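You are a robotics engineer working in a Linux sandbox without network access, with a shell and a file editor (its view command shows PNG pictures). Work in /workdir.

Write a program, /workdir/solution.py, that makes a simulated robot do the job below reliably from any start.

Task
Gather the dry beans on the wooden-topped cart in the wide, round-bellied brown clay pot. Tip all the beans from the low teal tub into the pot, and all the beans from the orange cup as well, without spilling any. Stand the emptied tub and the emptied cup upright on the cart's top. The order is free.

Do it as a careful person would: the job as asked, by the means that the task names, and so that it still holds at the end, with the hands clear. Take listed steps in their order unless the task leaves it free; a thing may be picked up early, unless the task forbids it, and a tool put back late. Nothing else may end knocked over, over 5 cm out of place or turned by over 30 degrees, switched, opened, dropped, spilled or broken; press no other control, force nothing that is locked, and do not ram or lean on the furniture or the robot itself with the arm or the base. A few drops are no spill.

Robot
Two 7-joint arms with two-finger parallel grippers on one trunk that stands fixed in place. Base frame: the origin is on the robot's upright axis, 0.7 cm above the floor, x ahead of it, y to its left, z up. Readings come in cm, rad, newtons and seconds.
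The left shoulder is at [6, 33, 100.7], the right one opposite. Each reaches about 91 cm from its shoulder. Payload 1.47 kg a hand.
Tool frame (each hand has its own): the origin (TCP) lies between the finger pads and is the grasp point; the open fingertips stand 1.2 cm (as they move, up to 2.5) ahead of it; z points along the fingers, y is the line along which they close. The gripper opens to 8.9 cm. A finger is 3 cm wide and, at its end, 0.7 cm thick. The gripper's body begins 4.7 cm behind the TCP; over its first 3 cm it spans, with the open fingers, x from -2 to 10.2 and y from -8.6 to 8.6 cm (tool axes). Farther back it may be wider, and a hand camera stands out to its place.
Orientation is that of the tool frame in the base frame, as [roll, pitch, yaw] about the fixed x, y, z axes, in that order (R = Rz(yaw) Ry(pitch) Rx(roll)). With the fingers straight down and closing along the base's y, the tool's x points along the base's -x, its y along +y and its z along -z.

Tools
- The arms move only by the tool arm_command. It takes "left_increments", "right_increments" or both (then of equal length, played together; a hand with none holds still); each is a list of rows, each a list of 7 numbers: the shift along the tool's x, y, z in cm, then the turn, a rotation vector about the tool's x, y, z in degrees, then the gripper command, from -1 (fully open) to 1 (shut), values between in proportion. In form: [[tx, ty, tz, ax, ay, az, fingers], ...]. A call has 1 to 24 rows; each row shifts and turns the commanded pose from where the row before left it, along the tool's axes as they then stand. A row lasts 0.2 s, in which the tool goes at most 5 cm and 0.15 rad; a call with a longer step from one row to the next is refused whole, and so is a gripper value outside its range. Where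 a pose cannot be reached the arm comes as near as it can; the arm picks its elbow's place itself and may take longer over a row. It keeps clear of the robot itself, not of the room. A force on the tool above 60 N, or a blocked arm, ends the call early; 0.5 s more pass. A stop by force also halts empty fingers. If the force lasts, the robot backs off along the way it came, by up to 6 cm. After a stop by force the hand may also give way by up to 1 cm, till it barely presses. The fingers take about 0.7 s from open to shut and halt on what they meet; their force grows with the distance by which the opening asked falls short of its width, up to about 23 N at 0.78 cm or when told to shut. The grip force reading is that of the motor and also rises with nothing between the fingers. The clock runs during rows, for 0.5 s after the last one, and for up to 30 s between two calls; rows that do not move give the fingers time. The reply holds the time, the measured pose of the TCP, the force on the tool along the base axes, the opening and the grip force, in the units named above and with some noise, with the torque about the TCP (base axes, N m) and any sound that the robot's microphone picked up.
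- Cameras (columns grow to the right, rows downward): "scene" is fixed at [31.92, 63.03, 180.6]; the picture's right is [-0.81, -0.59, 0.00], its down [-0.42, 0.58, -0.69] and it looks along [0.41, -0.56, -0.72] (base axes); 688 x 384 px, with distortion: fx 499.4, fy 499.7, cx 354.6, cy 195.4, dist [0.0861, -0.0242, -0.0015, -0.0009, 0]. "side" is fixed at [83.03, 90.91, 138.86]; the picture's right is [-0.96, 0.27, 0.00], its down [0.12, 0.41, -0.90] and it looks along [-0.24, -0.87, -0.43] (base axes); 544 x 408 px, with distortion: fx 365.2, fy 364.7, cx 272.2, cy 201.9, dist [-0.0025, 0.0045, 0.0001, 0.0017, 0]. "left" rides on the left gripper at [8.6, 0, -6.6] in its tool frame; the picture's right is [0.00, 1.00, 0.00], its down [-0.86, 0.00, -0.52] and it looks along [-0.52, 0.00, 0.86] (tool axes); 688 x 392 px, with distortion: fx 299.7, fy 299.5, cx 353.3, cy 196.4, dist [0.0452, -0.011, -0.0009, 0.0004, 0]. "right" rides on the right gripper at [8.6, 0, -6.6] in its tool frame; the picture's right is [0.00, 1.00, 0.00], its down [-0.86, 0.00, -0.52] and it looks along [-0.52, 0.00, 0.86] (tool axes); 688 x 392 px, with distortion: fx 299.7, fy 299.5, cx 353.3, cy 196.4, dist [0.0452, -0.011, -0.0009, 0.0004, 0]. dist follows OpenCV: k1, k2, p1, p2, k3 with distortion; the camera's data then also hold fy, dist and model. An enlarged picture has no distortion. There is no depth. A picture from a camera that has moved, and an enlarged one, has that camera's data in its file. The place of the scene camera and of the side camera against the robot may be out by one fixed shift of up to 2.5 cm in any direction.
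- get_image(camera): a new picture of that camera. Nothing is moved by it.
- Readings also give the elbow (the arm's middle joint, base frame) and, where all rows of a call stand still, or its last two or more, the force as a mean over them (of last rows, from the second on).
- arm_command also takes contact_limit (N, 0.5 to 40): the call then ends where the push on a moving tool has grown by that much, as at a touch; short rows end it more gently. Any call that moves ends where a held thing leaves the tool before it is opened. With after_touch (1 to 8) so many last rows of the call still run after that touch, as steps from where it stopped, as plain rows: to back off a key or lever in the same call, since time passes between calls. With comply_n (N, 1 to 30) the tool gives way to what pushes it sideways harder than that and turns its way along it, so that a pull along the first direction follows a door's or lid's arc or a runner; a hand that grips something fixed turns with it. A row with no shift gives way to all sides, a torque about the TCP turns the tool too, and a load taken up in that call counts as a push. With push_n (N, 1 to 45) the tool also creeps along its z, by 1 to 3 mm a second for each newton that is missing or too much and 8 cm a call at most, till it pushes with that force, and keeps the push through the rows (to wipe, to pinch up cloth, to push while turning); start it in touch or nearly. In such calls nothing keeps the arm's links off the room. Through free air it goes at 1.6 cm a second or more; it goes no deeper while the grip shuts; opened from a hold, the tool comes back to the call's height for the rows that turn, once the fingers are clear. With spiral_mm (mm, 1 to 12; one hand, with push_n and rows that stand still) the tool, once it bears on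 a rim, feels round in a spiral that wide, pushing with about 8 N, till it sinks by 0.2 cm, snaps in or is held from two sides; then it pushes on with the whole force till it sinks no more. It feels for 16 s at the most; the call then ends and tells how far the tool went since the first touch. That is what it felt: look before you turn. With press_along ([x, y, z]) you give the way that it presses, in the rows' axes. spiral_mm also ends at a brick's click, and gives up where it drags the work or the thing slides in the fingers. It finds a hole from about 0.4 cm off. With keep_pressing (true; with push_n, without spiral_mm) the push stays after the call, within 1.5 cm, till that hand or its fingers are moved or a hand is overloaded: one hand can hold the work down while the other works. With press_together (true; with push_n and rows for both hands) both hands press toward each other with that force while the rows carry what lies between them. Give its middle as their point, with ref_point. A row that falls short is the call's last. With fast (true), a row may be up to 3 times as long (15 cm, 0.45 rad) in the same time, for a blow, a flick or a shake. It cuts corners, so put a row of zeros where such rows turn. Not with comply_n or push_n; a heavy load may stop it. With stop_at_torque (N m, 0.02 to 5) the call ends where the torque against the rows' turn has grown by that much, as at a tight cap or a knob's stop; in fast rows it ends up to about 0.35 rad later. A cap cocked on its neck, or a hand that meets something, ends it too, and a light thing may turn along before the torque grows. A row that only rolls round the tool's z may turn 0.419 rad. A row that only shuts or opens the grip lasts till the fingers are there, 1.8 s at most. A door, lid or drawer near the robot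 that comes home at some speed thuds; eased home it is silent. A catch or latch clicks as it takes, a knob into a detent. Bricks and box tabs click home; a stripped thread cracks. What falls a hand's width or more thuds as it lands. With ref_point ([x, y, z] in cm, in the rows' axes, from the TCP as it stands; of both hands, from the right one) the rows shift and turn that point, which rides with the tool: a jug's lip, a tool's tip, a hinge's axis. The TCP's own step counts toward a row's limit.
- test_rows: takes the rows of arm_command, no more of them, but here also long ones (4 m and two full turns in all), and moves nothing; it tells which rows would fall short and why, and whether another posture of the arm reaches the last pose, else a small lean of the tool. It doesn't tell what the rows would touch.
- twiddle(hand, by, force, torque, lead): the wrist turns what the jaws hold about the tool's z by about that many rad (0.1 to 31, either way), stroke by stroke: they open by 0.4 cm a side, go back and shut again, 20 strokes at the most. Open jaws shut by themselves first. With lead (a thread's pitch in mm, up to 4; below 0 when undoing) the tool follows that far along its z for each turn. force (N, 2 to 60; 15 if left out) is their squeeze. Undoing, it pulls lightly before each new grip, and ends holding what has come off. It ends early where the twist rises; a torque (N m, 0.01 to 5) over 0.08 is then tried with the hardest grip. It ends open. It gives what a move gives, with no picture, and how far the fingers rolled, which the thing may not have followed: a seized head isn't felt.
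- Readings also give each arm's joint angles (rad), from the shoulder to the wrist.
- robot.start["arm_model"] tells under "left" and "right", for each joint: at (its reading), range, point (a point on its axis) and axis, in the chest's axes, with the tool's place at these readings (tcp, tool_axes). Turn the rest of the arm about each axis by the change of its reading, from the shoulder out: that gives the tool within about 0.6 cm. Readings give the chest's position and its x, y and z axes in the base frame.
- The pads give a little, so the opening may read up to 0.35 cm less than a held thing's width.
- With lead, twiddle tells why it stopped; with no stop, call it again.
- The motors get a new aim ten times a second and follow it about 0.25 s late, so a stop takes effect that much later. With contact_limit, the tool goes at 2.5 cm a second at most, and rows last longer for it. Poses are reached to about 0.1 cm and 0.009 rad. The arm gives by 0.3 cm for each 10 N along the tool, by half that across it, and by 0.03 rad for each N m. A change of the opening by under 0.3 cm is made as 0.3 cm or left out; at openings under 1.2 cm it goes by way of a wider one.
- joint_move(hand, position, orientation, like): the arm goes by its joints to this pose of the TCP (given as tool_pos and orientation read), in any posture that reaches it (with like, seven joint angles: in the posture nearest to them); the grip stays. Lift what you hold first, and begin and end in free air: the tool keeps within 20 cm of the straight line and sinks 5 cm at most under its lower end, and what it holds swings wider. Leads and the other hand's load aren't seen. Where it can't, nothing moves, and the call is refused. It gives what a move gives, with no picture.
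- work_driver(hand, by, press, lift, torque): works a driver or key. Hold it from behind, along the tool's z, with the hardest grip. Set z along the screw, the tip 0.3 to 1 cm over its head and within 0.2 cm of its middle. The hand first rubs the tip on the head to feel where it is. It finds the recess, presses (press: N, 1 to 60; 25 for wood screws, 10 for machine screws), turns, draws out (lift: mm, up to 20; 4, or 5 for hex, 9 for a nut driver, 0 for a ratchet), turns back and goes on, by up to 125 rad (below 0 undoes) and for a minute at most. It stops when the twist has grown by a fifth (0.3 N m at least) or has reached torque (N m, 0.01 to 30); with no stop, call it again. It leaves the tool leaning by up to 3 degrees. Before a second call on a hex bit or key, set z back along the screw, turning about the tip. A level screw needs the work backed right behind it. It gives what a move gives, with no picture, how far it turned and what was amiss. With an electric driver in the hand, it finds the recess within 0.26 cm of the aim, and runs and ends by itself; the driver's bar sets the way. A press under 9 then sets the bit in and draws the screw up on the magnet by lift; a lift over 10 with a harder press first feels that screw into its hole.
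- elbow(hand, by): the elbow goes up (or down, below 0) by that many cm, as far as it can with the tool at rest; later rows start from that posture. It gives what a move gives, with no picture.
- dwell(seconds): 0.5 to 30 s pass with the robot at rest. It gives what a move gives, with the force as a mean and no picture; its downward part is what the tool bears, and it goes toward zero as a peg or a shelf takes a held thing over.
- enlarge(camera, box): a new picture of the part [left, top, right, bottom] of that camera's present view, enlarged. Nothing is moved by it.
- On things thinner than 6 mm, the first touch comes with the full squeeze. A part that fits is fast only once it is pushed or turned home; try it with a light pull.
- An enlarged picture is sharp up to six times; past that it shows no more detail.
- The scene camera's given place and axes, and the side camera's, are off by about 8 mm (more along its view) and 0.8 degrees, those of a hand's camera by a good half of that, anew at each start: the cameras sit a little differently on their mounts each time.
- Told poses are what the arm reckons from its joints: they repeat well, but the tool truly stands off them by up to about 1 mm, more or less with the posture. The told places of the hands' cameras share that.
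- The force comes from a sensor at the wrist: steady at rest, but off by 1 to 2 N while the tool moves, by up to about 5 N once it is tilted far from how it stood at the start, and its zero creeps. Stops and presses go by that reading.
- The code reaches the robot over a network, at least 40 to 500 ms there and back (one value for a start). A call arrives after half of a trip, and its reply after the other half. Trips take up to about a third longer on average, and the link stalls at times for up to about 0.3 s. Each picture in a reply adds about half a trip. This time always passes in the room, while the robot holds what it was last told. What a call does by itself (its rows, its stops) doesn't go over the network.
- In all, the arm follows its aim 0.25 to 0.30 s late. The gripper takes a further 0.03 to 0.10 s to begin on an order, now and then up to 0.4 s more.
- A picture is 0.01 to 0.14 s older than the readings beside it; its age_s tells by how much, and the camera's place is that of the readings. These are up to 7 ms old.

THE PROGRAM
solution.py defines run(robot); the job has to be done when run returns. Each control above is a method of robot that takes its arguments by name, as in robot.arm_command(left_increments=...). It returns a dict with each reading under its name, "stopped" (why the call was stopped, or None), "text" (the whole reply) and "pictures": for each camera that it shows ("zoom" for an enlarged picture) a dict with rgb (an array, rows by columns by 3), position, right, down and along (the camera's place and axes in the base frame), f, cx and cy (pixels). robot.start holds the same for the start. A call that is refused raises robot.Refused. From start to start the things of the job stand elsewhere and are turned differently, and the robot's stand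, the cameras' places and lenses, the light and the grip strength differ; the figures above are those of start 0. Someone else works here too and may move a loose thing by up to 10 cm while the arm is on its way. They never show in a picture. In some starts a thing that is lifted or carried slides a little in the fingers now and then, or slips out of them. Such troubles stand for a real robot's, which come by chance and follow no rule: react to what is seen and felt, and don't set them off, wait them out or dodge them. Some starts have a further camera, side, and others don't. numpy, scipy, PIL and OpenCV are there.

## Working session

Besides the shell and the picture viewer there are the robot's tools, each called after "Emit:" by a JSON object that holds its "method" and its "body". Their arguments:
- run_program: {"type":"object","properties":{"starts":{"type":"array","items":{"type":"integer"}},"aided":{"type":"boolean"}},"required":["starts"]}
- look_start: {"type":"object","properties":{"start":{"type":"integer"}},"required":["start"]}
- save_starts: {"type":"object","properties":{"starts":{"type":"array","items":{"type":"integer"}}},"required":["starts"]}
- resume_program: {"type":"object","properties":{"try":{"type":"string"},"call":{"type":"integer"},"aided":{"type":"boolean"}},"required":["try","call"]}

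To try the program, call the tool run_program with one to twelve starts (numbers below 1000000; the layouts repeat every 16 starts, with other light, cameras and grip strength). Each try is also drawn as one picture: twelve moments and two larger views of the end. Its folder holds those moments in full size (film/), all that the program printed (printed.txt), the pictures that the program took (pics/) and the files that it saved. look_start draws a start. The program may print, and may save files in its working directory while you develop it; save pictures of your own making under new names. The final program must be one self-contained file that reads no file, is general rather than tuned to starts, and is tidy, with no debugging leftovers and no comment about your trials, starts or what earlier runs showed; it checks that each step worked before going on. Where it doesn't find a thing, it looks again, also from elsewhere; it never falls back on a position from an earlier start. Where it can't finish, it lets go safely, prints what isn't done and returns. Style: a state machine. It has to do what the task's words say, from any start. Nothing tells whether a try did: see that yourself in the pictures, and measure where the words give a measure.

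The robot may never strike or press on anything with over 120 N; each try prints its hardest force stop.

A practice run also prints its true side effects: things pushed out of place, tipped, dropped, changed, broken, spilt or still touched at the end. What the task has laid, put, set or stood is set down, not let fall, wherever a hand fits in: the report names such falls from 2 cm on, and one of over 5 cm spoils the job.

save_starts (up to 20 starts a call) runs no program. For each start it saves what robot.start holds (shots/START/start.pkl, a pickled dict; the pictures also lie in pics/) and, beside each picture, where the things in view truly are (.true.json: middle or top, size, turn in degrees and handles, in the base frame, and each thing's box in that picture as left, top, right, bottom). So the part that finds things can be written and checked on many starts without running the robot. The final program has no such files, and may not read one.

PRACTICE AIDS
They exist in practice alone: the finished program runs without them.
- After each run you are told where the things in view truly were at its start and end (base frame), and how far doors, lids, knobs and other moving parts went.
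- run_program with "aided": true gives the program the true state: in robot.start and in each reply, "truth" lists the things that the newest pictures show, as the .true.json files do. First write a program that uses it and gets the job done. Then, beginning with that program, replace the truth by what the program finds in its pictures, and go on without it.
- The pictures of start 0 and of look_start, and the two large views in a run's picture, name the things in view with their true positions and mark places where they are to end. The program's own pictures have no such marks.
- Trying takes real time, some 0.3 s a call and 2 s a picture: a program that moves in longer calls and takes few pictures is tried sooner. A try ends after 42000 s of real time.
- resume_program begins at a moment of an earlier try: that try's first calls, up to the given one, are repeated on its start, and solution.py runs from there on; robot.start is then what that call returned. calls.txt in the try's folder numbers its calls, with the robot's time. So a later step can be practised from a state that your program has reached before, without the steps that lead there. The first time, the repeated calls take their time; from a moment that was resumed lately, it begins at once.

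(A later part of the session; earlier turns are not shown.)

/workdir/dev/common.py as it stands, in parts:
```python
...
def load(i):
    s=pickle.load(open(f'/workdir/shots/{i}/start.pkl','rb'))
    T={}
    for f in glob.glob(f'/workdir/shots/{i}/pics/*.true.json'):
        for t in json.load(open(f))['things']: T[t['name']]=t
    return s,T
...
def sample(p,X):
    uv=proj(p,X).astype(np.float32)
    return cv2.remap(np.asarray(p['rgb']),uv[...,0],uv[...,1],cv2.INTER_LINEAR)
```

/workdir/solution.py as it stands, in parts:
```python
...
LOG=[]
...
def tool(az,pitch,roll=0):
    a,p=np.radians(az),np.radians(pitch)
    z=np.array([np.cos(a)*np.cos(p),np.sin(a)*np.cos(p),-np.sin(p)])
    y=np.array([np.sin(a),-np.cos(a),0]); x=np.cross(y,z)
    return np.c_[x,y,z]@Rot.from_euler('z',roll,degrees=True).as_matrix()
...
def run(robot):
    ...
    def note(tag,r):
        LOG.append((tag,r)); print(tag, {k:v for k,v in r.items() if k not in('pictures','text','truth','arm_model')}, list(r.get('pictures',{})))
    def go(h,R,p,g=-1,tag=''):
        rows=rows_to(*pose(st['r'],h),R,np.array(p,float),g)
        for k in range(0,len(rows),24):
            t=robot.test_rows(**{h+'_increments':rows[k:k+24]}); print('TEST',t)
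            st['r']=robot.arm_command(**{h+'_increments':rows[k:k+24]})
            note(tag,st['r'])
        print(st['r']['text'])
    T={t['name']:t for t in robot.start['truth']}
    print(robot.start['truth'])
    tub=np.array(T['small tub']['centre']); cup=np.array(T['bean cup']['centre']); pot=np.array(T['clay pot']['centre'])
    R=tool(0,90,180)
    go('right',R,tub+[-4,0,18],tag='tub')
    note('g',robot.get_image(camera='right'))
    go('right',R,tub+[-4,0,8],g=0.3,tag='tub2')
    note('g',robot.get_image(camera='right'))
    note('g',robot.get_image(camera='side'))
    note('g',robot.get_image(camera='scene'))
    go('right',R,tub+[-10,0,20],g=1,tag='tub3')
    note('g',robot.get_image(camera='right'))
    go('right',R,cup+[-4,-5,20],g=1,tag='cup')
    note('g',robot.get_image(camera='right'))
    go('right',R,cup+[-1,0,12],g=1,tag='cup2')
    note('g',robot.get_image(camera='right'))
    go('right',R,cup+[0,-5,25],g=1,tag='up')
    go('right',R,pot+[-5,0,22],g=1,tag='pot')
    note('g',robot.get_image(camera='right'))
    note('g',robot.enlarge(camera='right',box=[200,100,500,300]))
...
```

Emit:
{"method": "run_program", "body": {"starts": [6], "aided": true}}

```text
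start 6: the program ran to its end; ended at 20 s after 23 calls; force stops 0; side effects: none; picture: runs/002_start6/film.png
truly, at the start (base frame, cm): bean cup middle [41.9, -8.0, 89.5], turned 108.0 degrees; clay pot middle [67.3, -8.5, 92.4], turned -51.0 degrees; white cart top top [71.3, -32.3, 85.9], turned -50.0 degrees; small tub middle [58.6, -32.1, 88.1], turned 102.0 degrees
truly, at the end (base frame, cm): bean cup middle [41.9, -8.0, 89.5], turned 108.0 degrees; clay pot middle [67.3, -8.5, 92.4], turned -51.0 degrees; white cart top top [71.3, -32.3, 85.9], turned -50.0 degrees; small tub middle [58.6, -32.1, 88.1], turned 102.0 degrees; white cart drawer middle [56.5, -23.8, 72.8], slid to 0.0 (shut 0.0, open 26.5)
truly, parts that move: white cart drawer slides from 0 (shut) to 265 (open) mm: 0 at the start, 0 to 0 on the way, 0 at the end
uth': [{'name': 'bean cup', 'centre': [41.9, -8.0, 89.5], 'size': [8.0, 7.8, 7.0], 'yaw': 108.0, 'tilt': 0, 'foot_top_z': [85.9, 93.0]}, {'name': 'clay pot', 'centre': [67.3, -8.5, 92.4], 'size': [21.0, 20.0, 13.0], 'yaw': -51.0, 'tilt': 0, 'foot_top_z': [85.9, 98.9]}, {'name': 'white cart top', 'top': [71.3, -32.3, 85.9], 'size': [88.0, 38.0], 'yaw': -50.0}, {'name': 'small tub', 'centre': [58.6, -32.1, 88.1], 'size': [9.8, 9.8, 4.2], 'yaw': 102.0, 'tilt': 0, 'foot_top_z': [85.9, 90.2]}], 'pictures': {}}
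pot {'stopped': None, 'time': 18.5, 'left_tool_pos': [31.5, 6.2, 127.82], 'left_orientation': [3.141, 0.0, -3.141], 'left_force': [0.0, 0.2, -0.1], 'left_ft_torque': [-0.03, 0.0, 0.0], 'left_grip_width': 8.89, 'left_finger_force': 0.1, 'left_joint angles': [0.737, -0.106, 0.065, 1.218, 0.007, 2.03, -2.337], 'left_elbow': [7.3, 31.31, 130.39], 'right_tool_pos': [60.83, -8.89, 114.3], 'right_orientation': [-3.141, 0.0, 3.136], 'right_force': [-0.4, -0.3, -0.2], 'right_ft_torque': [0.03, -0.06, 0.0], 'right_grip_width': 0.0, 'right_finger_force': 21.4, 'right_joint angles': [0.581, 0.815, -0.789, 0.384, 0.614, 2.032, -2.855], 'right_elbow': [28.01, -23.02, 118.1], 'right hand out of reach, approached as far as the arm can': 'row 6 (row 6: the arm is stretched; short by 1.6 cm and 0.0 rad)', "right joints allow a turn about the tool's z of": [5.934, -0.175], 'chest position': [0.03, -0.0, 100.71], 'chest axes': [[1.0, 0.0, 0.0], [0.0, 1.0, 0.0], [0.0, 0.0, 1.0]]} []
time: 18.5
left_tool_pos: [31.5, 6.2, 127.82]
left_orientation: [3.141, 0.0, -3.141]
left_force: [0.0, 0.2, -0.1]
left_ft_torque: [-0.03, 0.0, 0.0]
left_grip_width: 8.89
left_finger_force: 0.1
left_joint angles: [0.737, -0.106, 0.065, 1.218, 0.007, 2.03, -2.337]
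left_elbow: [7.3, 31.31, 130.39]
right_tool_pos: [60.83, -8.89, 114.3]
right_orientation: [-3.141, 0.0, 3.136]
right_force: [-0.4, -0.3, -0.2]
right_ft_torque: [0.03, -0.06, 0.0]
right_grip_width: 0.0
right_finger_force: 21.4
right_joint angles: [0.581, 0.815, -0.789, 0.384, 0.614, 2.032, -2.855]
right_elbow: [28.01, -23.02, 118.1]
right hand out of reach, approached as far as the arm can: row 6 (row 6: the arm is stretched; short by 1.6 cm and 0.0 rad)
right joints allow a turn about the tool's z of: [5.934, -0.175]
chest position: [0.03, -0.0, 100.71]
chest axes: [[1.0, 0.0, 0.0], [0.0, 1.0, 0.0], [0.0, 0.0, 1.0]]
g {'stopped': None, 'taken': ''} ['right']
g {'stopped': None, '1.95 times; it has an f, cx and cy of its own': ''} ['zoom']
```

```bash
cd /workdir/runs/002_start6; ls . pics film; cat calls.txt; grep -n "TEST" printed.txt | cut -c1-700 | head -4;  grep -n "TEST" printed.txt | tail -1 | cut -c1-900; grep "joint angles:" printed.txt | grep ^right
```

```text
.:
calls.txt
film
film.png
log.pkl
pics
printed.txt
solution.py

film:
00_0s.png
01_0s.png
02_5s.png
03_5s.png
04_6s.png
05_6s.png
06_11s.png
07_11s.png
08_19s.png
09_19s.png
10_20s.png
11_20s.png

pics:
000_left.json
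000_left.png
000_right.json
000_right.png
000_scene.json
000_scene.png
000_side.json
000_side.png
003_right.json
003_right.png
006_right.json
006_right.png
008_side.json
008_side.png
009_scene.json
009_scene.png
012_right.json
012_right.png
015_right.json
015_right.png
019_right.json
019_right.png
025_right.json
025_right.png
026_zoom.json
026_zoom.png
1 0.2 s test_rows
2 2.7 s arm_command
3 3.0 s get_image
4 3.5 s test_rows
5 5.0 s arm_command
6 5.3 s get_image
7 5.8 s get_image
8 6.2 s get_image
9 6.7 s test_rows
10 8.3 s arm_command
11 8.6 s get_image
12 9.0 s test_rows
13 11.1 s arm_command
14 11.5 s get_image
15 11.9 s test_rows
16 13.4 s arm_command
17 13.8 s get_image
18 14.3 s test_rows
19 16.1 s arm_command
20 16.4 s test_rows
21 18.5 s arm_command
22 18.8 s get_image
23 19.2 s enlarge
2:TEST {'stopped': None, 'text': 'every row is in reach', 'every row is in reach': '', 'truth': [{'name': 'bean cup', 'centre': [41.9, -8.0, 89.5], 'size': [8.0, 7.8, 7.0], 'yaw': 108.0, 'tilt': 0, 'foot_top_z': [85.9, 93.0]}, {'name': 'clay pot', 'centre': [67.3, -8.5, 92.4], 'size': [21.0, 20.0, 13.0], 'yaw': -51.0, 'tilt': 0, 'foot_top_z': [85.9, 98.9]}, {'name': 'white cart top', 'top': [71.3, -32.3, 85.9], 'size': [88.0, 38.0], 'yaw': -50.0}, {'name': 'small tub', 'centre': [58.6, -32.1, 88.1], 'size': [9.8, 9.8, 4.2], 'yaw': 102.0, 'tilt': 0, 'foot_top_z': [85.9, 90.2]}], 'pictures': {}}
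25:TEST {'stopped': None, 'text': 'every row is in reach', 'every row is in reach': '', 'truth': [{'name': 'bean cup', 'centre': [41.9, -8.0, 89.5], 'size': [8.0, 7.8, 7.0], 'yaw': 108.0, 'tilt': 0, 'foot_top_z': [85.9, 93.0]}, {'name': 'clay pot', 'centre': [67.3, -8.5, 92.4], 'size': [21.0, 20.0, 13.0], 'yaw': -51.0, 'tilt': 0, 'foot_top_z': [85.9, 98.9]}, {'name': 'white cart top', 'top': [71.3, -32.3, 85.9], 'size': [88.0, 38.0], 'yaw': -50.0}, {'name': 'small tub', 'centre': [58.6, -32.1, 88.1], 'size': [9.8, 9.8, 4.2], 'yaw': 102.0, 'tilt': 0, 'foot_top_z': [85.9, 90.2]}, {'name': 'baby lotion bottle', 'centre': [76.8, -53.9, 94.9], 'size': [6.6, 4.6, 18.0], 'yaw': -80.0, 'tilt': 0, 'f
50:TEST {'stopped': None, 'text': 'every row is in reach', 'every row is in reach': '', 'truth': [{'name': 'bean cup', 'centre': [41.9, -8.0, 89.5], 'size': [8.0, 7.8, 7.0], 'yaw': 108.0, 'tilt': 0, 'foot_top_z': [85.9, 93.0]}, {'name': 'clay pot', 'centre': [67.3, -8.5, 92.4], 'size': [21.0, 20.0, 13.0], 'yaw': -51.0, 'tilt': 0, 'foot_top_z': [85.9, 98.9]}, {'name': 'white cart top', 'top': [71.3, -32.3, 85.9], 'size': [88.0, 38.0], 'yaw': -50.0}, {'name': 'small tub', 'centre': [58.6, -32.1, 88.1], 'size': [9.8, 9.8, 4.2], 'yaw': 102.0, 'tilt': 0, 'foot_top_z': [85.9, 90.2]}, {'name': 'white cart drawer', 'centre': [56.5, -23.8, 72.8], 'handles': [[43.9, -34.1, 74.7]], 'moves': 'slides', '
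73:TEST {'stopped': None, 'text': 'every row is in reach', 'every row is in reach': '', 'truth': [{'name': 'bean cup', 'centre': [41.9, -8.0, 89.5], 'size': [8.0, 7.8, 7.0], 'yaw': 108.0, 'tilt': 0, 'foot_top_z': [85.9, 93.0]}, {'name': 'clay pot', 'centre': [67.3, -8.5, 92.4], 'size': [21.0, 20.0, 13.0], 'yaw': -51.0, 'tilt': 0, 'foot_top_z': [85.9, 98.9]}, {'name': 'white cart top', 'top': [71.3, -32.3, 85.9], 'size': [88.0, 38.0], 'yaw': -50.0}, {'name': 'small tub', 'centre': [58.6, -32.1, 88.1], 'size': [9.8, 9.8, 4.2], 'yaw': 102.0, 'tilt': 0, 'foot_top_z': [85.9, 90.2]}, {'name': 'white cart drawer', 'centre': [56.5, -23.8, 72.8], 'handles': [[43.9, -34.1, 74.7]], 'moves': 'slides', '
141:TEST {'stopped': None, 'text': 'right hand would fall short: row 6 (row 6: the arm is stretched; short by 1.6 cm and 0.0 rad; no clear posture reaches the last pose from here; it does with the tool turned by [0.192, -0.192, 0.0] rad about the base axes)', 'right hand would fall short': 'row 6 (row 6: the arm is stretched; short by 1.6 cm and 0.0 rad; no clear posture reaches the last pose from here; it does with the tool turned by [0.192, -0.192, 0.0] rad about the base axes)', 'truth': [{'name': 'bean cup', 'centre': [41.9, -8.0, 89.5], 'size': [8.0, 7.8, 7.0], 'yaw': 108.0, 'tilt': 0, 'foot_top_z': [85.9, 93.0]}, {'name': 'clay pot', 'centre': [67.3, -8.5, 92.4], 'size': [21.0, 20.0, 13.0], 'yaw': -51.0, 'tilt': 0, 'foot_top_z': [85.9, 98.9]}, {'name': 'white cart top', 'top': [71.3, -32.3, 85.9], 'size': [88.0, 38.0], 'yaw': -50.0}, {'name': 'small tub', 'centre': [58.6, -32.1, 88
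right_joint angles: [1.782, -0.403, -1.511, 1.726, -0.403, 1.456, -2.815]
right_joint angles: [1.822, -0.463, -1.618, 1.963, -0.503, 1.199, -2.747]
right_joint angles: [1.381, -0.508, -1.061, 1.892, -0.443, 1.511, -2.738]
right_joint angles: [1.436, -0.463, -0.674, 2.0, -0.278, 1.52, -2.311]
right_joint angles: [1.485, -0.229, -0.791, 2.07, -0.171, 1.244, -2.381]
right_joint angles: [1.471, -0.311, -0.78, 1.738, -0.213, 1.62, -2.44]
right_joint angles: [0.581, 0.815, -0.789, 0.384, 0.614, 2.032, -2.855]
```

View /workdir/runs/002_start6/film.png

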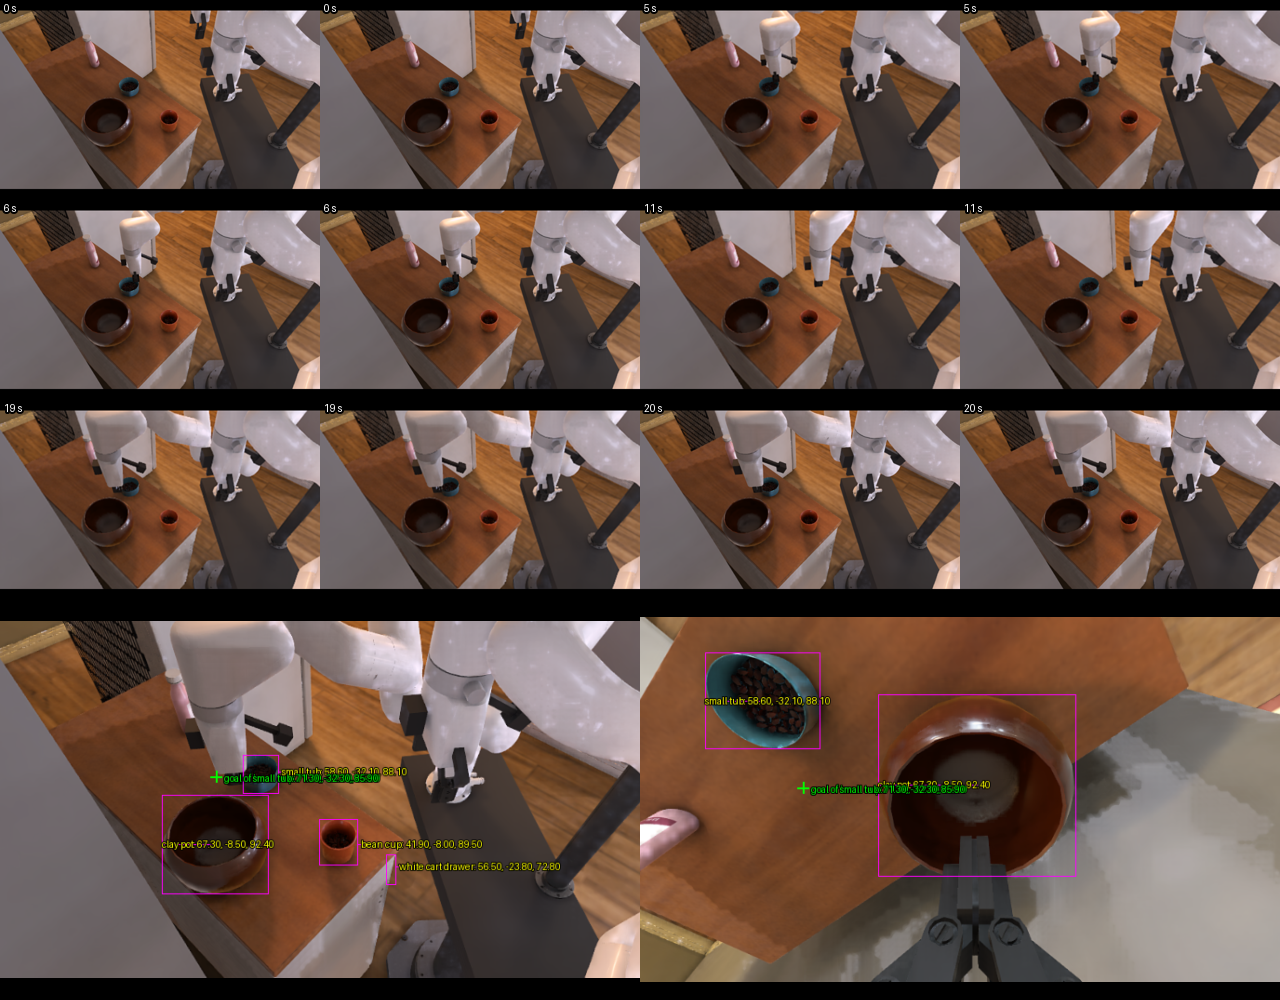

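```bash
cd /workdir/runs/002_start6; python3 - <<'EOF'
from PIL import Image
n=['003_right','006_right','012_right','015_right','019_right','025_right']
M=Image.new('RGB',(688*2,392*3))
for j,k in enumerate(n): M.paste(Image.open(f'pics/{k}.png'),(688*(j%2),392*(j//2)))
M.save('/workdir/pics/a.png')
M=Image.new('RGB',(1376,768+816))
M.paste(Image.open('pics/009_scene.png').resize((1376,768),Image.LANCZOS),(0,0))
im=Image.open('pics/008_side.png'); M.paste(im.resize((im.width*2,im.height*2),Image.LANCZOS),(0,768))
M.save('/workdir/pics/b.png')
print(Image.open('pics/026_zoom.png').size, open('pics/026_zoom.json').read())
EOF
```

```text
(688, 389) {"position": [52.12, -8.86, 121.07], "right": [0.003, 1.0, 0.0003], "down": [0.8559, -0.0027, 0.5171], "along": [0.5171, -0.0013, -0.8559], "f": 584.8, "cx": 350.3, "cy": 187.1, "age_s": 0.107}
```

View /workdir/pics/a.png

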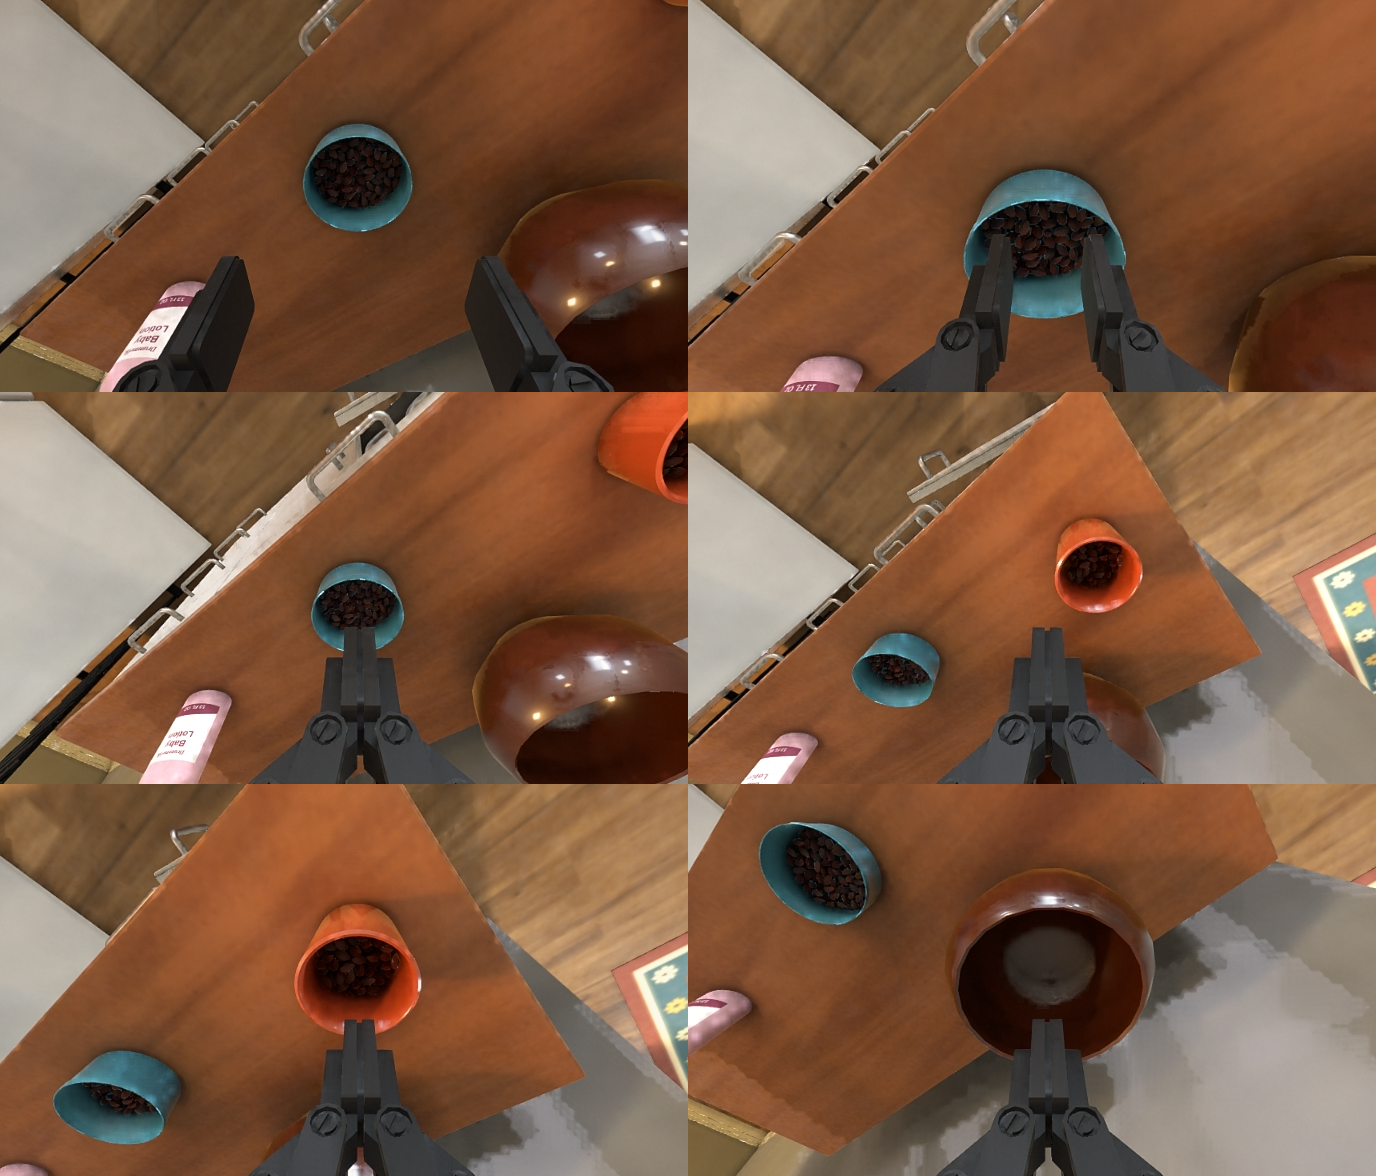

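View /workdir/pics/b.png

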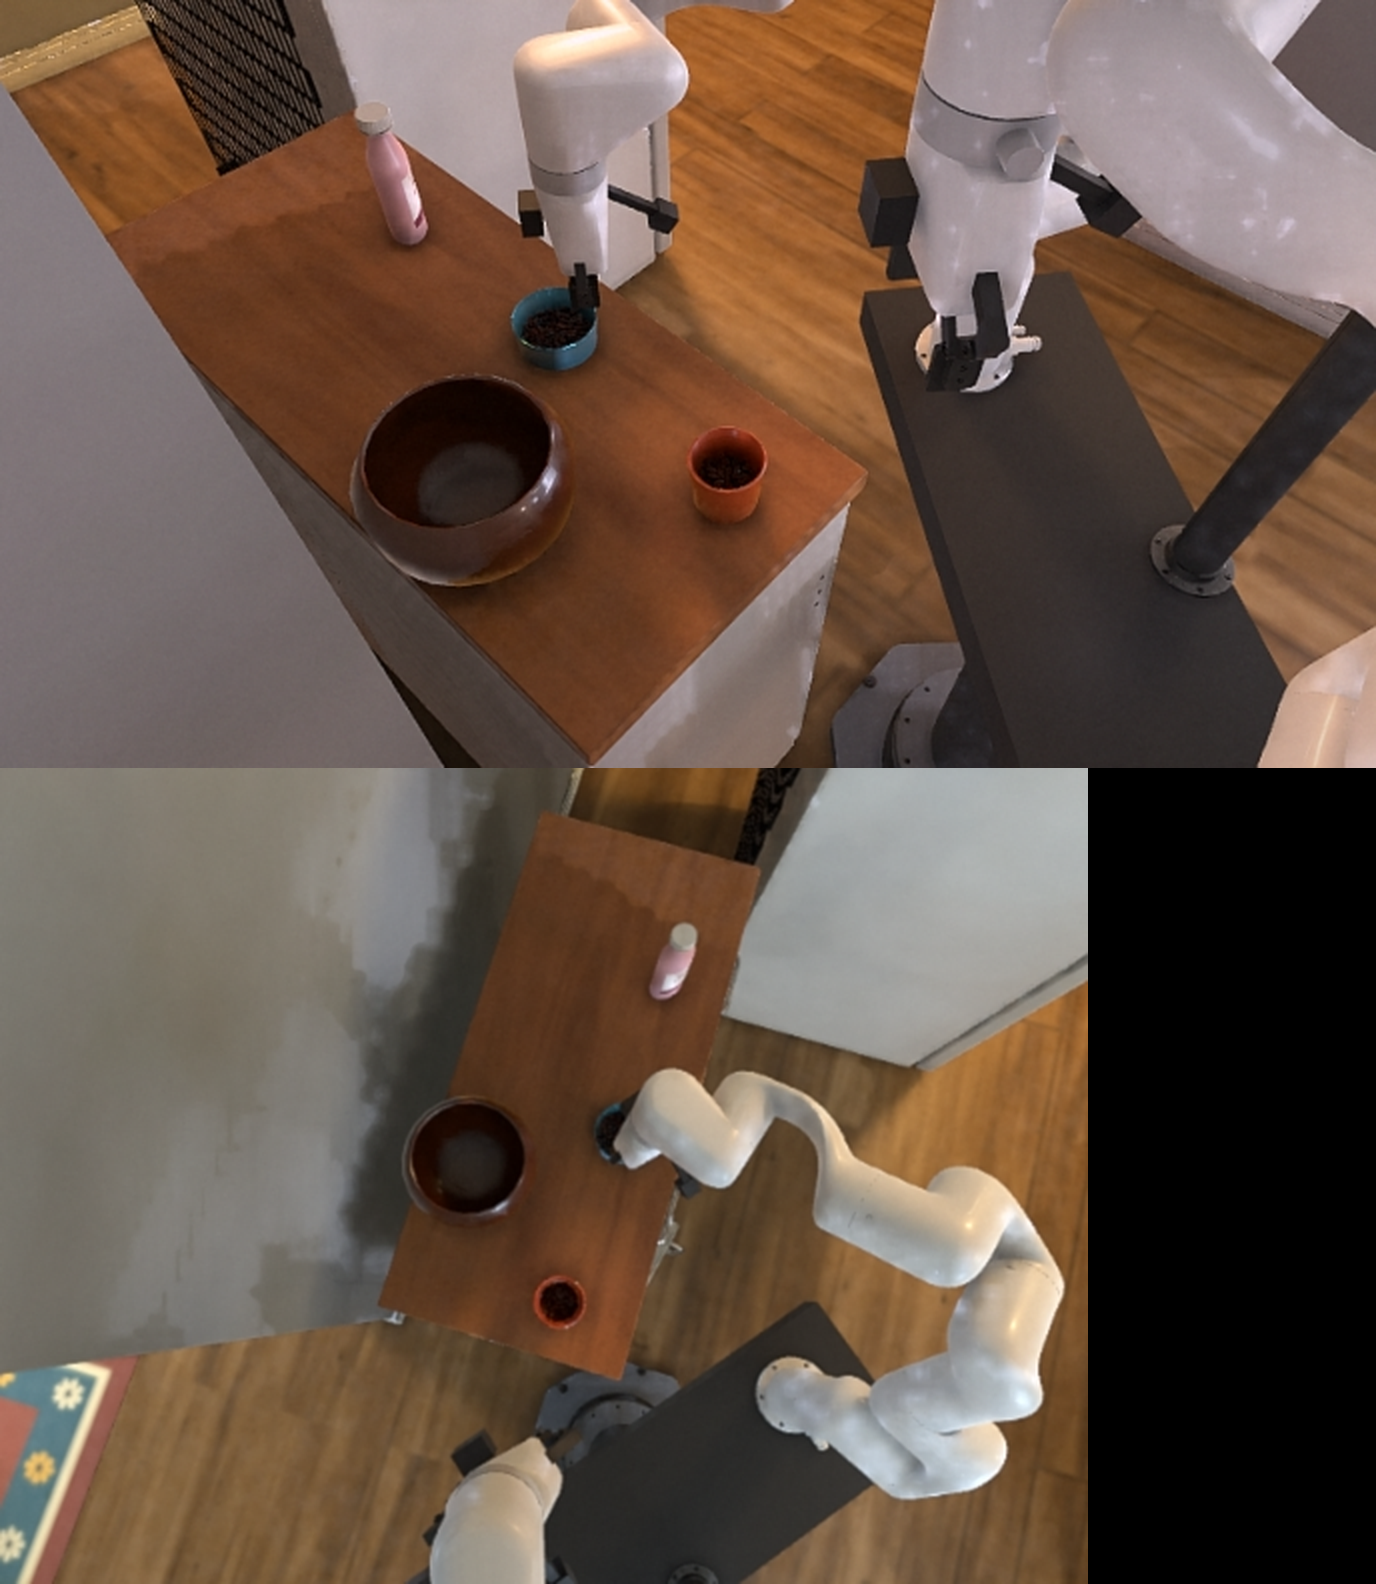

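```bash
cd /workdir/dev && cat > kin.py <<'EOF'
import numpy as np
from scipy.spatial.transform import Rotation as Rot
class Arm:
    def __init__(s,start,h):
        m=start['arm_model'][h]; C=np.array(start['chest axes']).T; c=np.array(start['chest position'])
        s.q0=np.array(m['at']); s.lim=np.array(m['range'])
        s.P=np.array(m['point'])@C.T+c; s.A=np.array(m['axis'])@C.T; s.A/=np.linalg.norm(s.A,axis=1)[:,None]
        s.p0=C@np.array(m['tcp'])+c; s.R0=Rot.from_matrix(C@np.array(m['tool_axes']).T).as_matrix()
    def frames(s,q):
        R=np.eye(3);t=np.zeros(3);F=[]
        for i in range(7):
            Ri=Rot.from_rotvec(s.A[i]*(q[i]-s.q0[i])).as_matrix()
            t=t+R@(s.P[i]-Ri@s.P[i]); R=R@Ri; F.append((R,t))
        return F
    def fk(s,q):
        F=s.frames(q); R,t=F[-1]; p=R@s.p0+t
        A=np.array([F[i][0]@s.A[i] for i in range(7)]); P=np.array([F[i][0]@s.P[i]+F[i][1] for i in range(7)])
        return R@s.R0,p,np.r_[np.cross(A,p-P).T,A.T],P,A
    def ik(s,q,R,p,W=np.ones(7)):
        q=np.array(q,float)
        for _ in range(20):
            R1,p1,J,_,_=s.fk(q); e=np.r_[p-p1,Rot.from_matrix(R@R1.T).as_rotvec()]
            if np.abs(e).max()<1e-4: break
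            q+=W*(np.linalg.pinv(J*W)@e)
        return q
def pose(r,h): return Rot.from_euler('xyz',r[h+'_orientation']).as_matrix(), np.array(r[h+'_tool_pos'])
EOF
cat > t1.py <<'EOF'
from common import *; from kin import *
np.set_printoptions(precision=3,suppress=True)
s,T=load(6); L=pickle.load(open('../runs/002_start6/log.pkl','rb'))
a=Arm(s,'right'); prev=s
for h in ('left','right'):
    b=Arm(s,h); R,p,J,P,A=b.fk(np.zeros(7)); print(h,'zero pose');print(P);print(A);print(p);print(R)
for tag,r in L:
    if 'right_tool_pos' not in r: continue
    q=np.array(r['right_joint angles']); R,p,J,P,A=a.fk(q); R1,p1=pose(r,'right')
    R0,p0=pose(prev,'right'); qq=np.array(prev['right_joint angles'])
    for t in np.linspace(0,1,20)[1:]:
        qq=a.ik(qq,R0@Rot.from_rotvec(t*Rot.from_matrix(R0.T@R1).as_rotvec()).as_matrix(),p0+t*(p1-p0))
    print(tag,'fk err',p-p1,'elbow',P[3]-r['right_elbow'],'\n   ',q,qq)
    prev=r
EOF
python3 t1.py
```

```text
left zero pose
[[  6.02   33.    100.71 ]
 [  6.02   33.    100.71 ]
 [  6.021  32.997 130.013]
 [ 11.276  33.    130.01 ]
 [  3.524  33.005 164.252]
 [  3.524  33.005 164.252]
 [ -4.075  32.997 173.954]]
[[ 0.  0. -1.]
 [-0.  1.  0.]
 [-0.  0. -1.]
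 [ 0.  1. -0.]
 [-0.  0. -1.]
 [-0.  1.  0.]
 [ 0.  0. -1.]]
[ -4.073  32.995 188.934]
[[-1.  0. -0.]
 [-0. -1. -0.]
 [-0. -0.  1.]]
right zero pose
[[  6.02  -33.    100.71 ]
 [  6.02  -33.    100.71 ]
 [  6.021 -32.997 130.013]
 [ 11.281 -33.001 130.01 ]
 [  3.535 -32.999 164.254]
 [  3.535 -32.999 164.254]
 [ -4.061 -32.997 173.955]]
[[ 0.  0.  1.]
 [ 0.  1.  0.]
 [ 0.  0.  1.]
 [ 0.  1.  0.]
 [ 0. -0.  1.]
 [ 0.  1.  0.]
 [ 0. -0.  1.]]
[ -4.056 -32.995 188.935]
[[-1. -0.  0.]
 [ 0. -1. -0.]
 [ 0. -0.  1.]]
tub fk err [0.001 0.063 0.015] elbow [-0.012  0.054 -0.004] 
    [ 1.782 -0.403 -1.511  1.726 -0.403  1.456 -2.815] [ 1.767 -0.316 -1.556  1.733 -0.317  1.426 -2.88 ]
tub2 fk err [ 0.006 -0.021  0.025] elbow [0.013 0.011 0.024] 
    [ 1.822 -0.463 -1.618  1.963 -0.503  1.199 -2.747] [ 1.823 -0.452 -1.624  1.965 -0.491  1.193 -2.755]
tub3 fk err [0.05  0.054 0.069] elbow [ 0.079  0.038 -0.032] 
    [ 1.381 -0.508 -1.061  1.892 -0.443  1.511 -2.738] [ 1.398 -0.524 -1.067  1.892 -0.459  1.519 -2.724]
cup fk err [ 0.041 -0.085 -0.009] elbow [ 0.016 -0.057 -0.04 ] 
    [ 1.436 -0.463 -0.674  2.    -0.278  1.52  -2.311] [ 1.443 -0.465 -0.676  2.    -0.281  1.52  -2.305]
cup2 fk err [ 0.024 -0.042 -0.017] elbow [-0.027  0.049 -0.025] 
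    [ 1.485 -0.229 -0.791  2.07  -0.171  1.244 -2.381] [ 1.502 -0.235 -0.804  2.071 -0.177  1.243 -2.376]
up fk err [-0.005 -0.001  0.044] elbow [ 0.05  -0.06   0.039] 
    [ 1.471 -0.311 -0.78   1.738 -0.213  1.62  -2.44 ] [ 1.457 -0.305 -0.771  1.738 -0.208  1.619 -2.445]
pot fk err [ 0.02  -0.064 -0.009] elbow [ 0.007 -0.004  0.011] 
    [ 0.581  0.815 -0.789  0.384  0.614  2.032 -2.855] [ 0.61   0.8   -0.819  0.429  0.618  2.016 -2.869]
```

```bash
cd /workdir && python3 - <<'EOF'
s=open('solution.py').read()
head=s[:s.index("    T={t['name']")]
head=head.replace("t=robot.test_rows(**{h+'_increments':rows[k:k+24]}); print('TEST',t)","pass")
body='''
    def jm(h,R,p,like=None):
        kw={} if like is None else {'like':like}
        try:
            st['r']=robot.joint_move(hand=h,position=[float(v) for v in p],orientation=[float(v) for v in Rot.from_matrix(R).as_euler('xyz')],**kw); note('jm',st['r'])
        except robot.Refused as e: print('REFUSED',e)
    def pic(c):
        r=robot.get_image(camera=c); r.update({k:v for k,v in st['r'].items() if k not in r}); LOG.append(('pic',r))
    jm('left',tool(0,90,0),[35,22,135])
    jm('right',tool(0,90,0),[38,-25,125])
    pic('left');pic('right');pic('side');pic('scene')
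    go('right',tool(10,0,0),[66,-20,112],g=0.3)
    go('left',tool(-90,35,0),[52,2,135])
    pic('left');pic('side');pic('scene')
    go('right',tool(10,0,-45),[66,-20,112],g=0.3)
    pic('left')
    go('right',tool(10,0,45),[66,-20,112],g=0.3)
    pic('left')
    go('right',tool(10,0,45),[66,-20,112],g=1)
    pic('left')
    go('right',tool(10,0,135),[66,-20,112],g=1)
    pic('left');pic('side');pic('scene')
    pickle.dump(LOG,open('log.pkl','wb'))
'''
open('solution.py','w').write(head+body)
EOF
```

```text
(no output)
```

Emit:
{"method": "run_program", "body": {"starts": [6]}}

```text
start 6: the program ran to its end; ended at 31 s after 21 calls; force stops 0; side effects: none; picture: runs/003_start6/film.png
truly, at the start (base frame, cm): bean cup middle [41.9, -8.0, 89.5], turned 108.0 degrees; clay pot middle [67.3, -8.5, 92.4], turned -51.0 degrees; white cart top top [71.3, -32.3, 85.9], turned -50.0 degrees; small tub middle [58.6, -32.1, 88.1], turned 102.0 degrees
truly, at the end (base frame, cm): bean cup middle [41.9, -8.0, 89.5], turned 108.0 degrees; clay pot middle [67.3, -8.5, 92.4], turned -51.0 degrees; white cart top top [71.3, -32.3, 85.9], turned -50.0 degrees; small tub middle [58.6, -32.1, 88.1], turned 102.0 degrees; baby lotion bottle middle [76.8, -53.9, 94.9], turned -80.0 degrees; white cart drawer middle [56.5, -23.8, 72.8], slid to 0.0 (shut 0.0, open 26.5)
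truly, parts that move: white cart drawer slides from 0 (shut) to 265 (open) mm: 0 at the start, 0 to 0 on the way, 0 at the end
.0, 100.71], 'chest axes': [[1.0, 0.0, 0.0], [0.0, 1.0, 0.0], [0.0, 0.0, 1.0]]} []
time: 25.9
left_tool_pos: [52.04, 2.0, 134.96]
left_orientation: [-3.138, -0.96, -1.573]
left_force: [-0.4, -0.1, 0.0]
left_ft_torque: [0.01, -0.03, 0.05]
left_grip_width: 8.89
left_finger_force: 0.1
left_joint angles: [0.398, 0.164, -0.208, 1.093, 0.967, 1.592, -1.197]
left_elbow: [15.5, 30.2, 128.81]
right_tool_pos: [66.0, -20.05, 111.96]
right_orientation: [-1.578, -0.784, -1.387]
right_force: [-0.4, 0.0, -0.4]
right_ft_torque: [0.01, -0.04, -0.06]
right_grip_width: 0.0
right_finger_force: 22.1
right_joint angles: [-1.269, -0.517, 1.389, 2.173, 2.993, 0.543, -1.717]
right_elbow: [6.91, -18.4, 126.61]
right joints allow a turn about the tool's z of: [4.887, -2.967]
chest position: [0.02, -0.0, 100.71]
chest axes: [[1.0, 0.0, 0.0], [0.0, 1.0, 0.0], [0.0, 0.0, 1.0]]
 {'stopped': None, 'time': 29.6, 'left_tool_pos': [52.04, 1.99, 134.95], 'left_orientation': [-3.139, -0.96, -1.573], 'left_force': [-0.4, -0.2, -0.1], 'left_ft_torque': [0.01, -0.03, 0.05], 'left_grip_width': 8.89, 'left_finger_force': 0.0, 'left_joint angles': [0.398, 0.164, -0.208, 1.091, 0.967, 1.592, -1.197], 'left_elbow': [15.5, 30.2, 128.81], 'right_tool_pos': [66.05, -20.01, 111.95], 'right_orientation': [-1.571, 0.784, -1.393], 'right_force': [-0.6, 0.2, -0.5], 'right_ft_torque': [0.01, -0.06, -0.09], 'right_grip_width': 0.0, 'right_finger_force': 22.2, 'right_joint angles': [-1.225, -0.401, 1.368, 2.169, 3.049, 0.536, -0.314], 'right_elbow': [7.29, -21.38, 128.1], "right joints allow a turn about the tool's z of": [3.316, -4.538], 'chest position': [0.02, -0.0, 100.71], 'chest axes': [[1.0,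 0.0, 0.0], [0.0, 1.0, 0.0], [0.0, 0.0, 1.0]]} []
time: 29.6
left_tool_pos: [52.04, 1.99, 134.95]
left_orientation: [-3.139, -0.96, -1.573]
left_force: [-0.4, -0.2, -0.1]
left_ft_torque: [0.01, -0.03, 0.05]
left_grip_width: 8.89
left_finger_force: 0.0
left_joint angles: [0.398, 0.164, -0.208, 1.091, 0.967, 1.592, -1.197]
left_elbow: [15.5, 30.2, 128.81]
right_tool_pos: [66.05, -20.01, 111.95]
right_orientation: [-1.571, 0.784, -1.393]
right_force: [-0.6, 0.2, -0.5]
right_ft_torque: [0.01, -0.06, -0.09]
right_grip_width: 0.0
right_finger_force: 22.2
right_joint angles: [-1.225, -0.401, 1.368, 2.169, 3.049, 0.536, -0.314]
right_elbow: [7.29, -21.38, 128.1]
right joints allow a turn about the tool's z of: [3.316, -4.538]
chest position: [0.02, -0.0, 100.71]
chest axes: [[1.0, 0.0, 0.0], [0.0, 1.0, 0.0], [0.0, 0.0, 1.0]]
```

```bash
cd /workdir/dev && cat ../runs/003_start6/calls.txt; cat > t2.py <<'EOF'
from common import *; from kin import *
np.set_printoptions(precision=3,suppress=True)
s,T=load(6); L=pickle.load(open('../runs/003_start6/log.pkl','rb'))
pics=[r for t,r in L if t=='pic']
for t,r in L:
    if t!='pic': print(t,r['time'],r['right_joint angles'],r['left_joint angles'])
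ims=[]
for k in (4,7,8,9,10):
    r=pics[k]; p=r['pictures']['left']; R,t=pose(r,'right')
    v=R.T@(p['position']-t); print(k,v)
    Z,W=np.meshgrid(np.arange(5,-32,-.05),np.arange(-13,13,.05))
    ax=1 if abs(v[0])>abs(v[1]) else 0
    X=t+Z[...,None]*R[:,2]+W[...,None]*R[:,ax]
    im=sample(p,X).copy()
    im[60::100,::3]=(0,255,0); im[::3,::100]=(0,255,0); im[260,:]=(255,0,0); im[:,100]=(255,0,0)
    cv2.putText(im,'xy'[ax]+' down; cam '+str(v.round(0)),(5,15),0,.5,(255,255,0))
    ims.append(im)
ims.append(ims[0]*0)
Image.fromarray(np.vstack([np.hstack(ims[k:k+2]) for k in range(0,6,2)])).save('../pics/a.png')
EOF
python3 t2.py
```

```text
1 4.0 s joint_move
2 7.5 s joint_move
3 7.8 s get_image
4 8.2 s get_image
5 8.7 s get_image
6 9.1 s get_image
7 13.0 s arm_command
8 17.3 s arm_command
9 17.6 s get_image
10 18.1 s get_image
11 18.6 s get_image
12 20.8 s arm_command
13 21.1 s get_image
14 24.4 s arm_command
15 24.7 s get_image
16 25.9 s arm_command
17 26.2 s get_image
18 29.6 s arm_command
19 29.9 s get_image
20 30.4 s get_image
21 30.8 s get_image
jm 4.0 [1.229, -0.693, -0.417, 1.723, -0.295, 2.051, -2.381] [0.4, -0.031, -0.035, 0.829, -0.002, 2.346, 0.367]
jm 7.5 [-0.946, -0.494, 0.71, 1.487, 0.349, 2.019, -0.138] [0.4, -0.031, -0.035, 0.826, 0.0, 2.346, 0.365]
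 13.0 [-1.36, -0.874, 1.398, 2.199, 2.878, 0.621, -2.054] [0.4, -0.031, -0.035, 0.826, 0.0, 2.346, 0.365]
 17.3 [-1.361, -0.874, 1.398, 2.199, 2.878, 0.623, -2.053] [0.398, 0.164, -0.208, 1.093, 0.967, 1.59, -1.197]
 20.8 [-1.433, -1.248, 1.365, 2.229, 2.812, 0.719, -2.423] [0.398, 0.164, -0.208, 1.091, 0.967, 1.592, -1.197]
 24.4 [-1.272, -0.532, 1.393, 2.173, 3.018, 0.543, -1.723] [0.398, 0.164, -0.208, 1.093, 0.967, 1.592, -1.197]
 25.9 [-1.269, -0.517, 1.389, 2.173, 2.993, 0.543, -1.717] [0.398, 0.164, -0.208, 1.093, 0.967, 1.592, -1.197]
 29.6 [-1.225, -0.401, 1.368, 2.169, 3.049, 0.536, -0.314] [0.398, 0.164, -0.208, 1.091, 0.967, 1.592, -1.197]
4 [ 33.827 -24.658  -9.784]
7 [41.321  6.589 -9.868]
8 [  6.486 -41.269  -9.846]
9 [  6.406 -41.43   -9.934]
10 [-41.42   -6.597  -9.843]
```

View /workdir/pics/a.png

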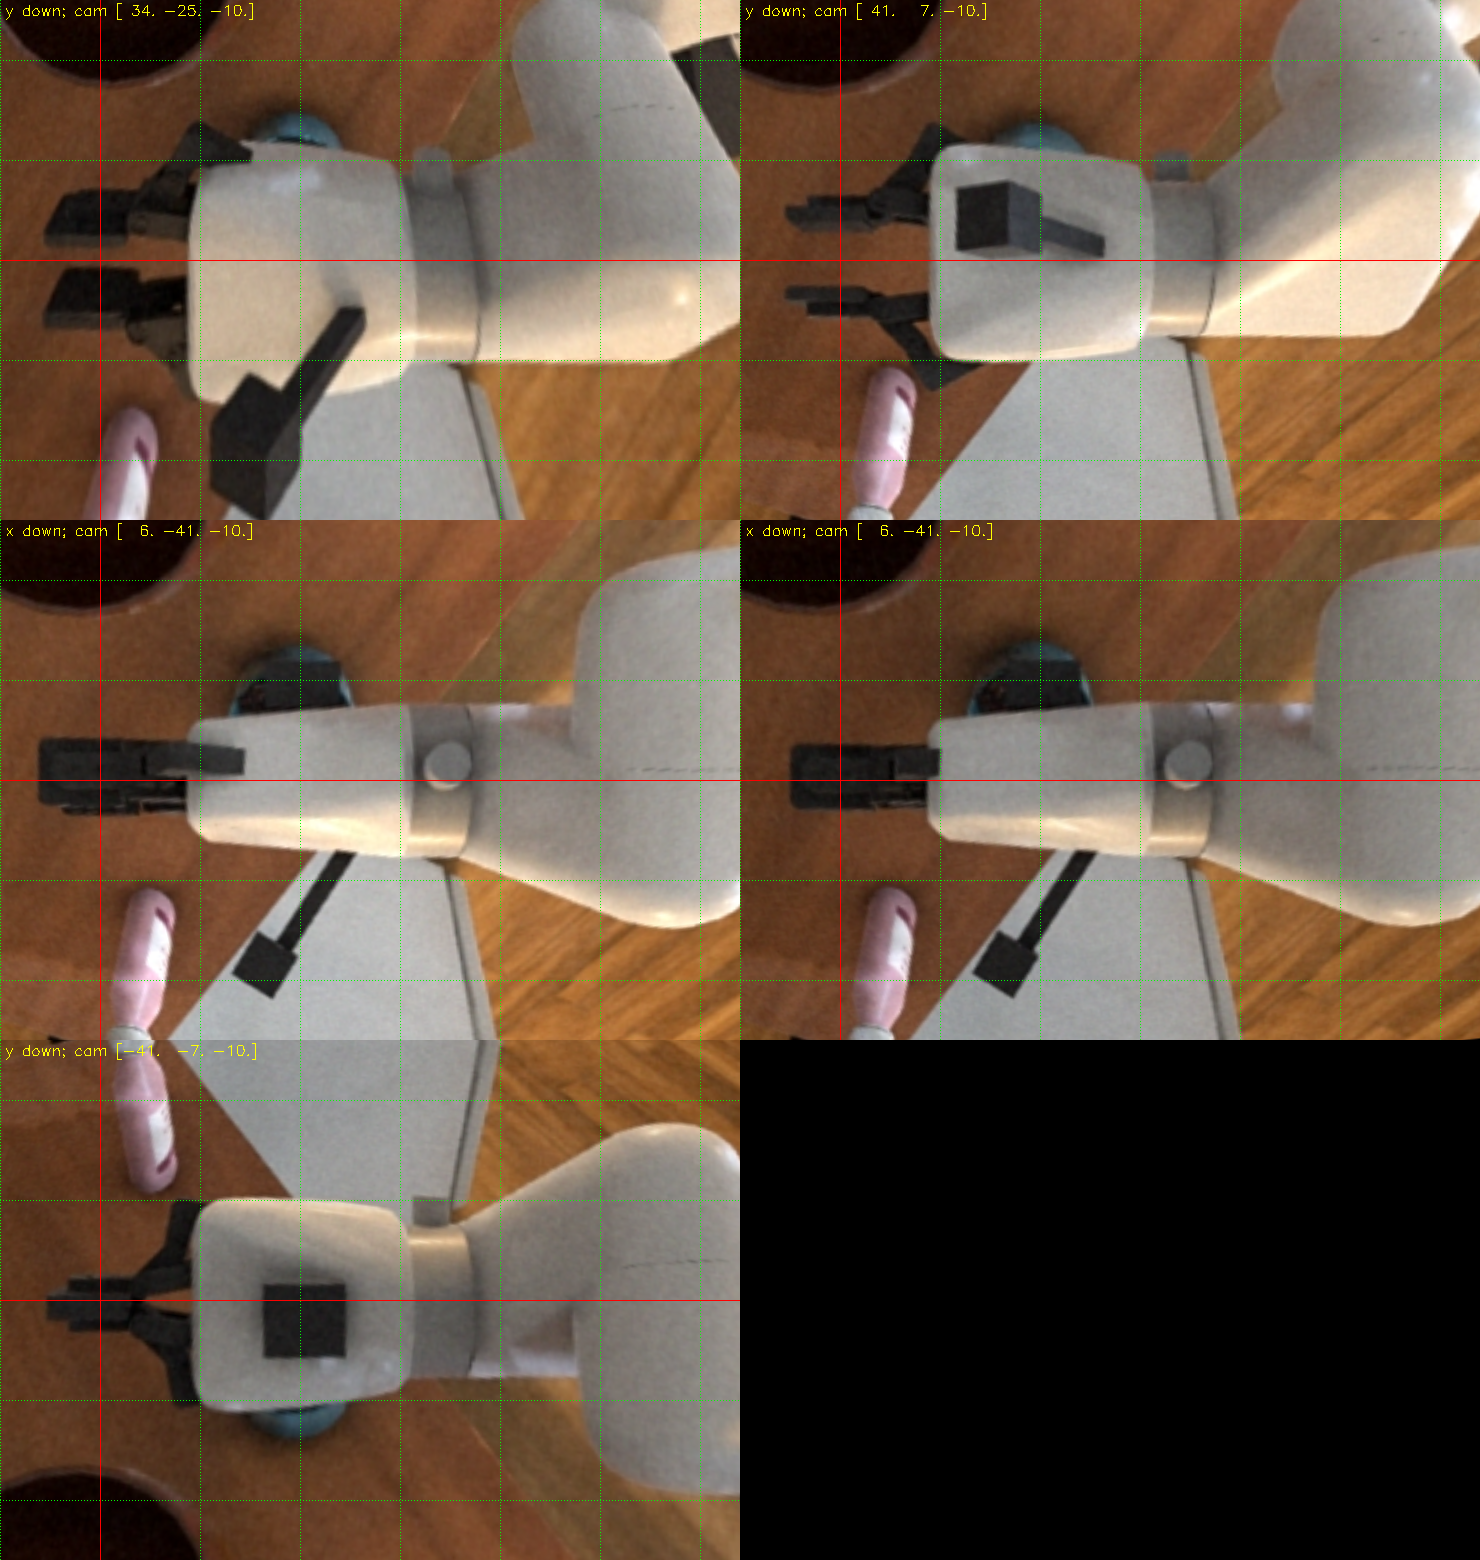

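```bash
cd /workdir && python3 - <<'EOF'
s=open('solution.py').read()
head=s[:s.index("    jm('left',tool(0,90,0)")]
body='''
    T={t['name']:t for t in robot.start['truth']}
    def zoom(c,X,rad):
        p=robot.get_image(camera=c)['pictures'][c]
        Rm=np.array([p['right'],p['down'],p['along']]); v=Rm@(np.array(X)-p['position']); u=v[:2]/v[2]*p['f']+[p['cx'],p['cy']]; w=rad/v[2]*p['f']
        H,W=p['rgb'].shape[:2]
        r=robot.enlarge(camera=c,box=[int(max(0,u[0]-w*1.5)),int(max(0,u[1]-w)),int(min(W,u[0]+w*1.5)),int(min(H,u[1]+w))]); r['X']=X; LOG.append(('zoom',r))
    for c in ('side','scene'):
        for n,rad in (('small tub',6),('bean cup',6),('clay pot',13)):
            zoom(c,T[n]['centre'],rad)
    pickle.dump(LOG,open('log.pkl','wb'))
'''
open('solution.py','w').write(head+body)
EOF
```

```text
(no output)
```

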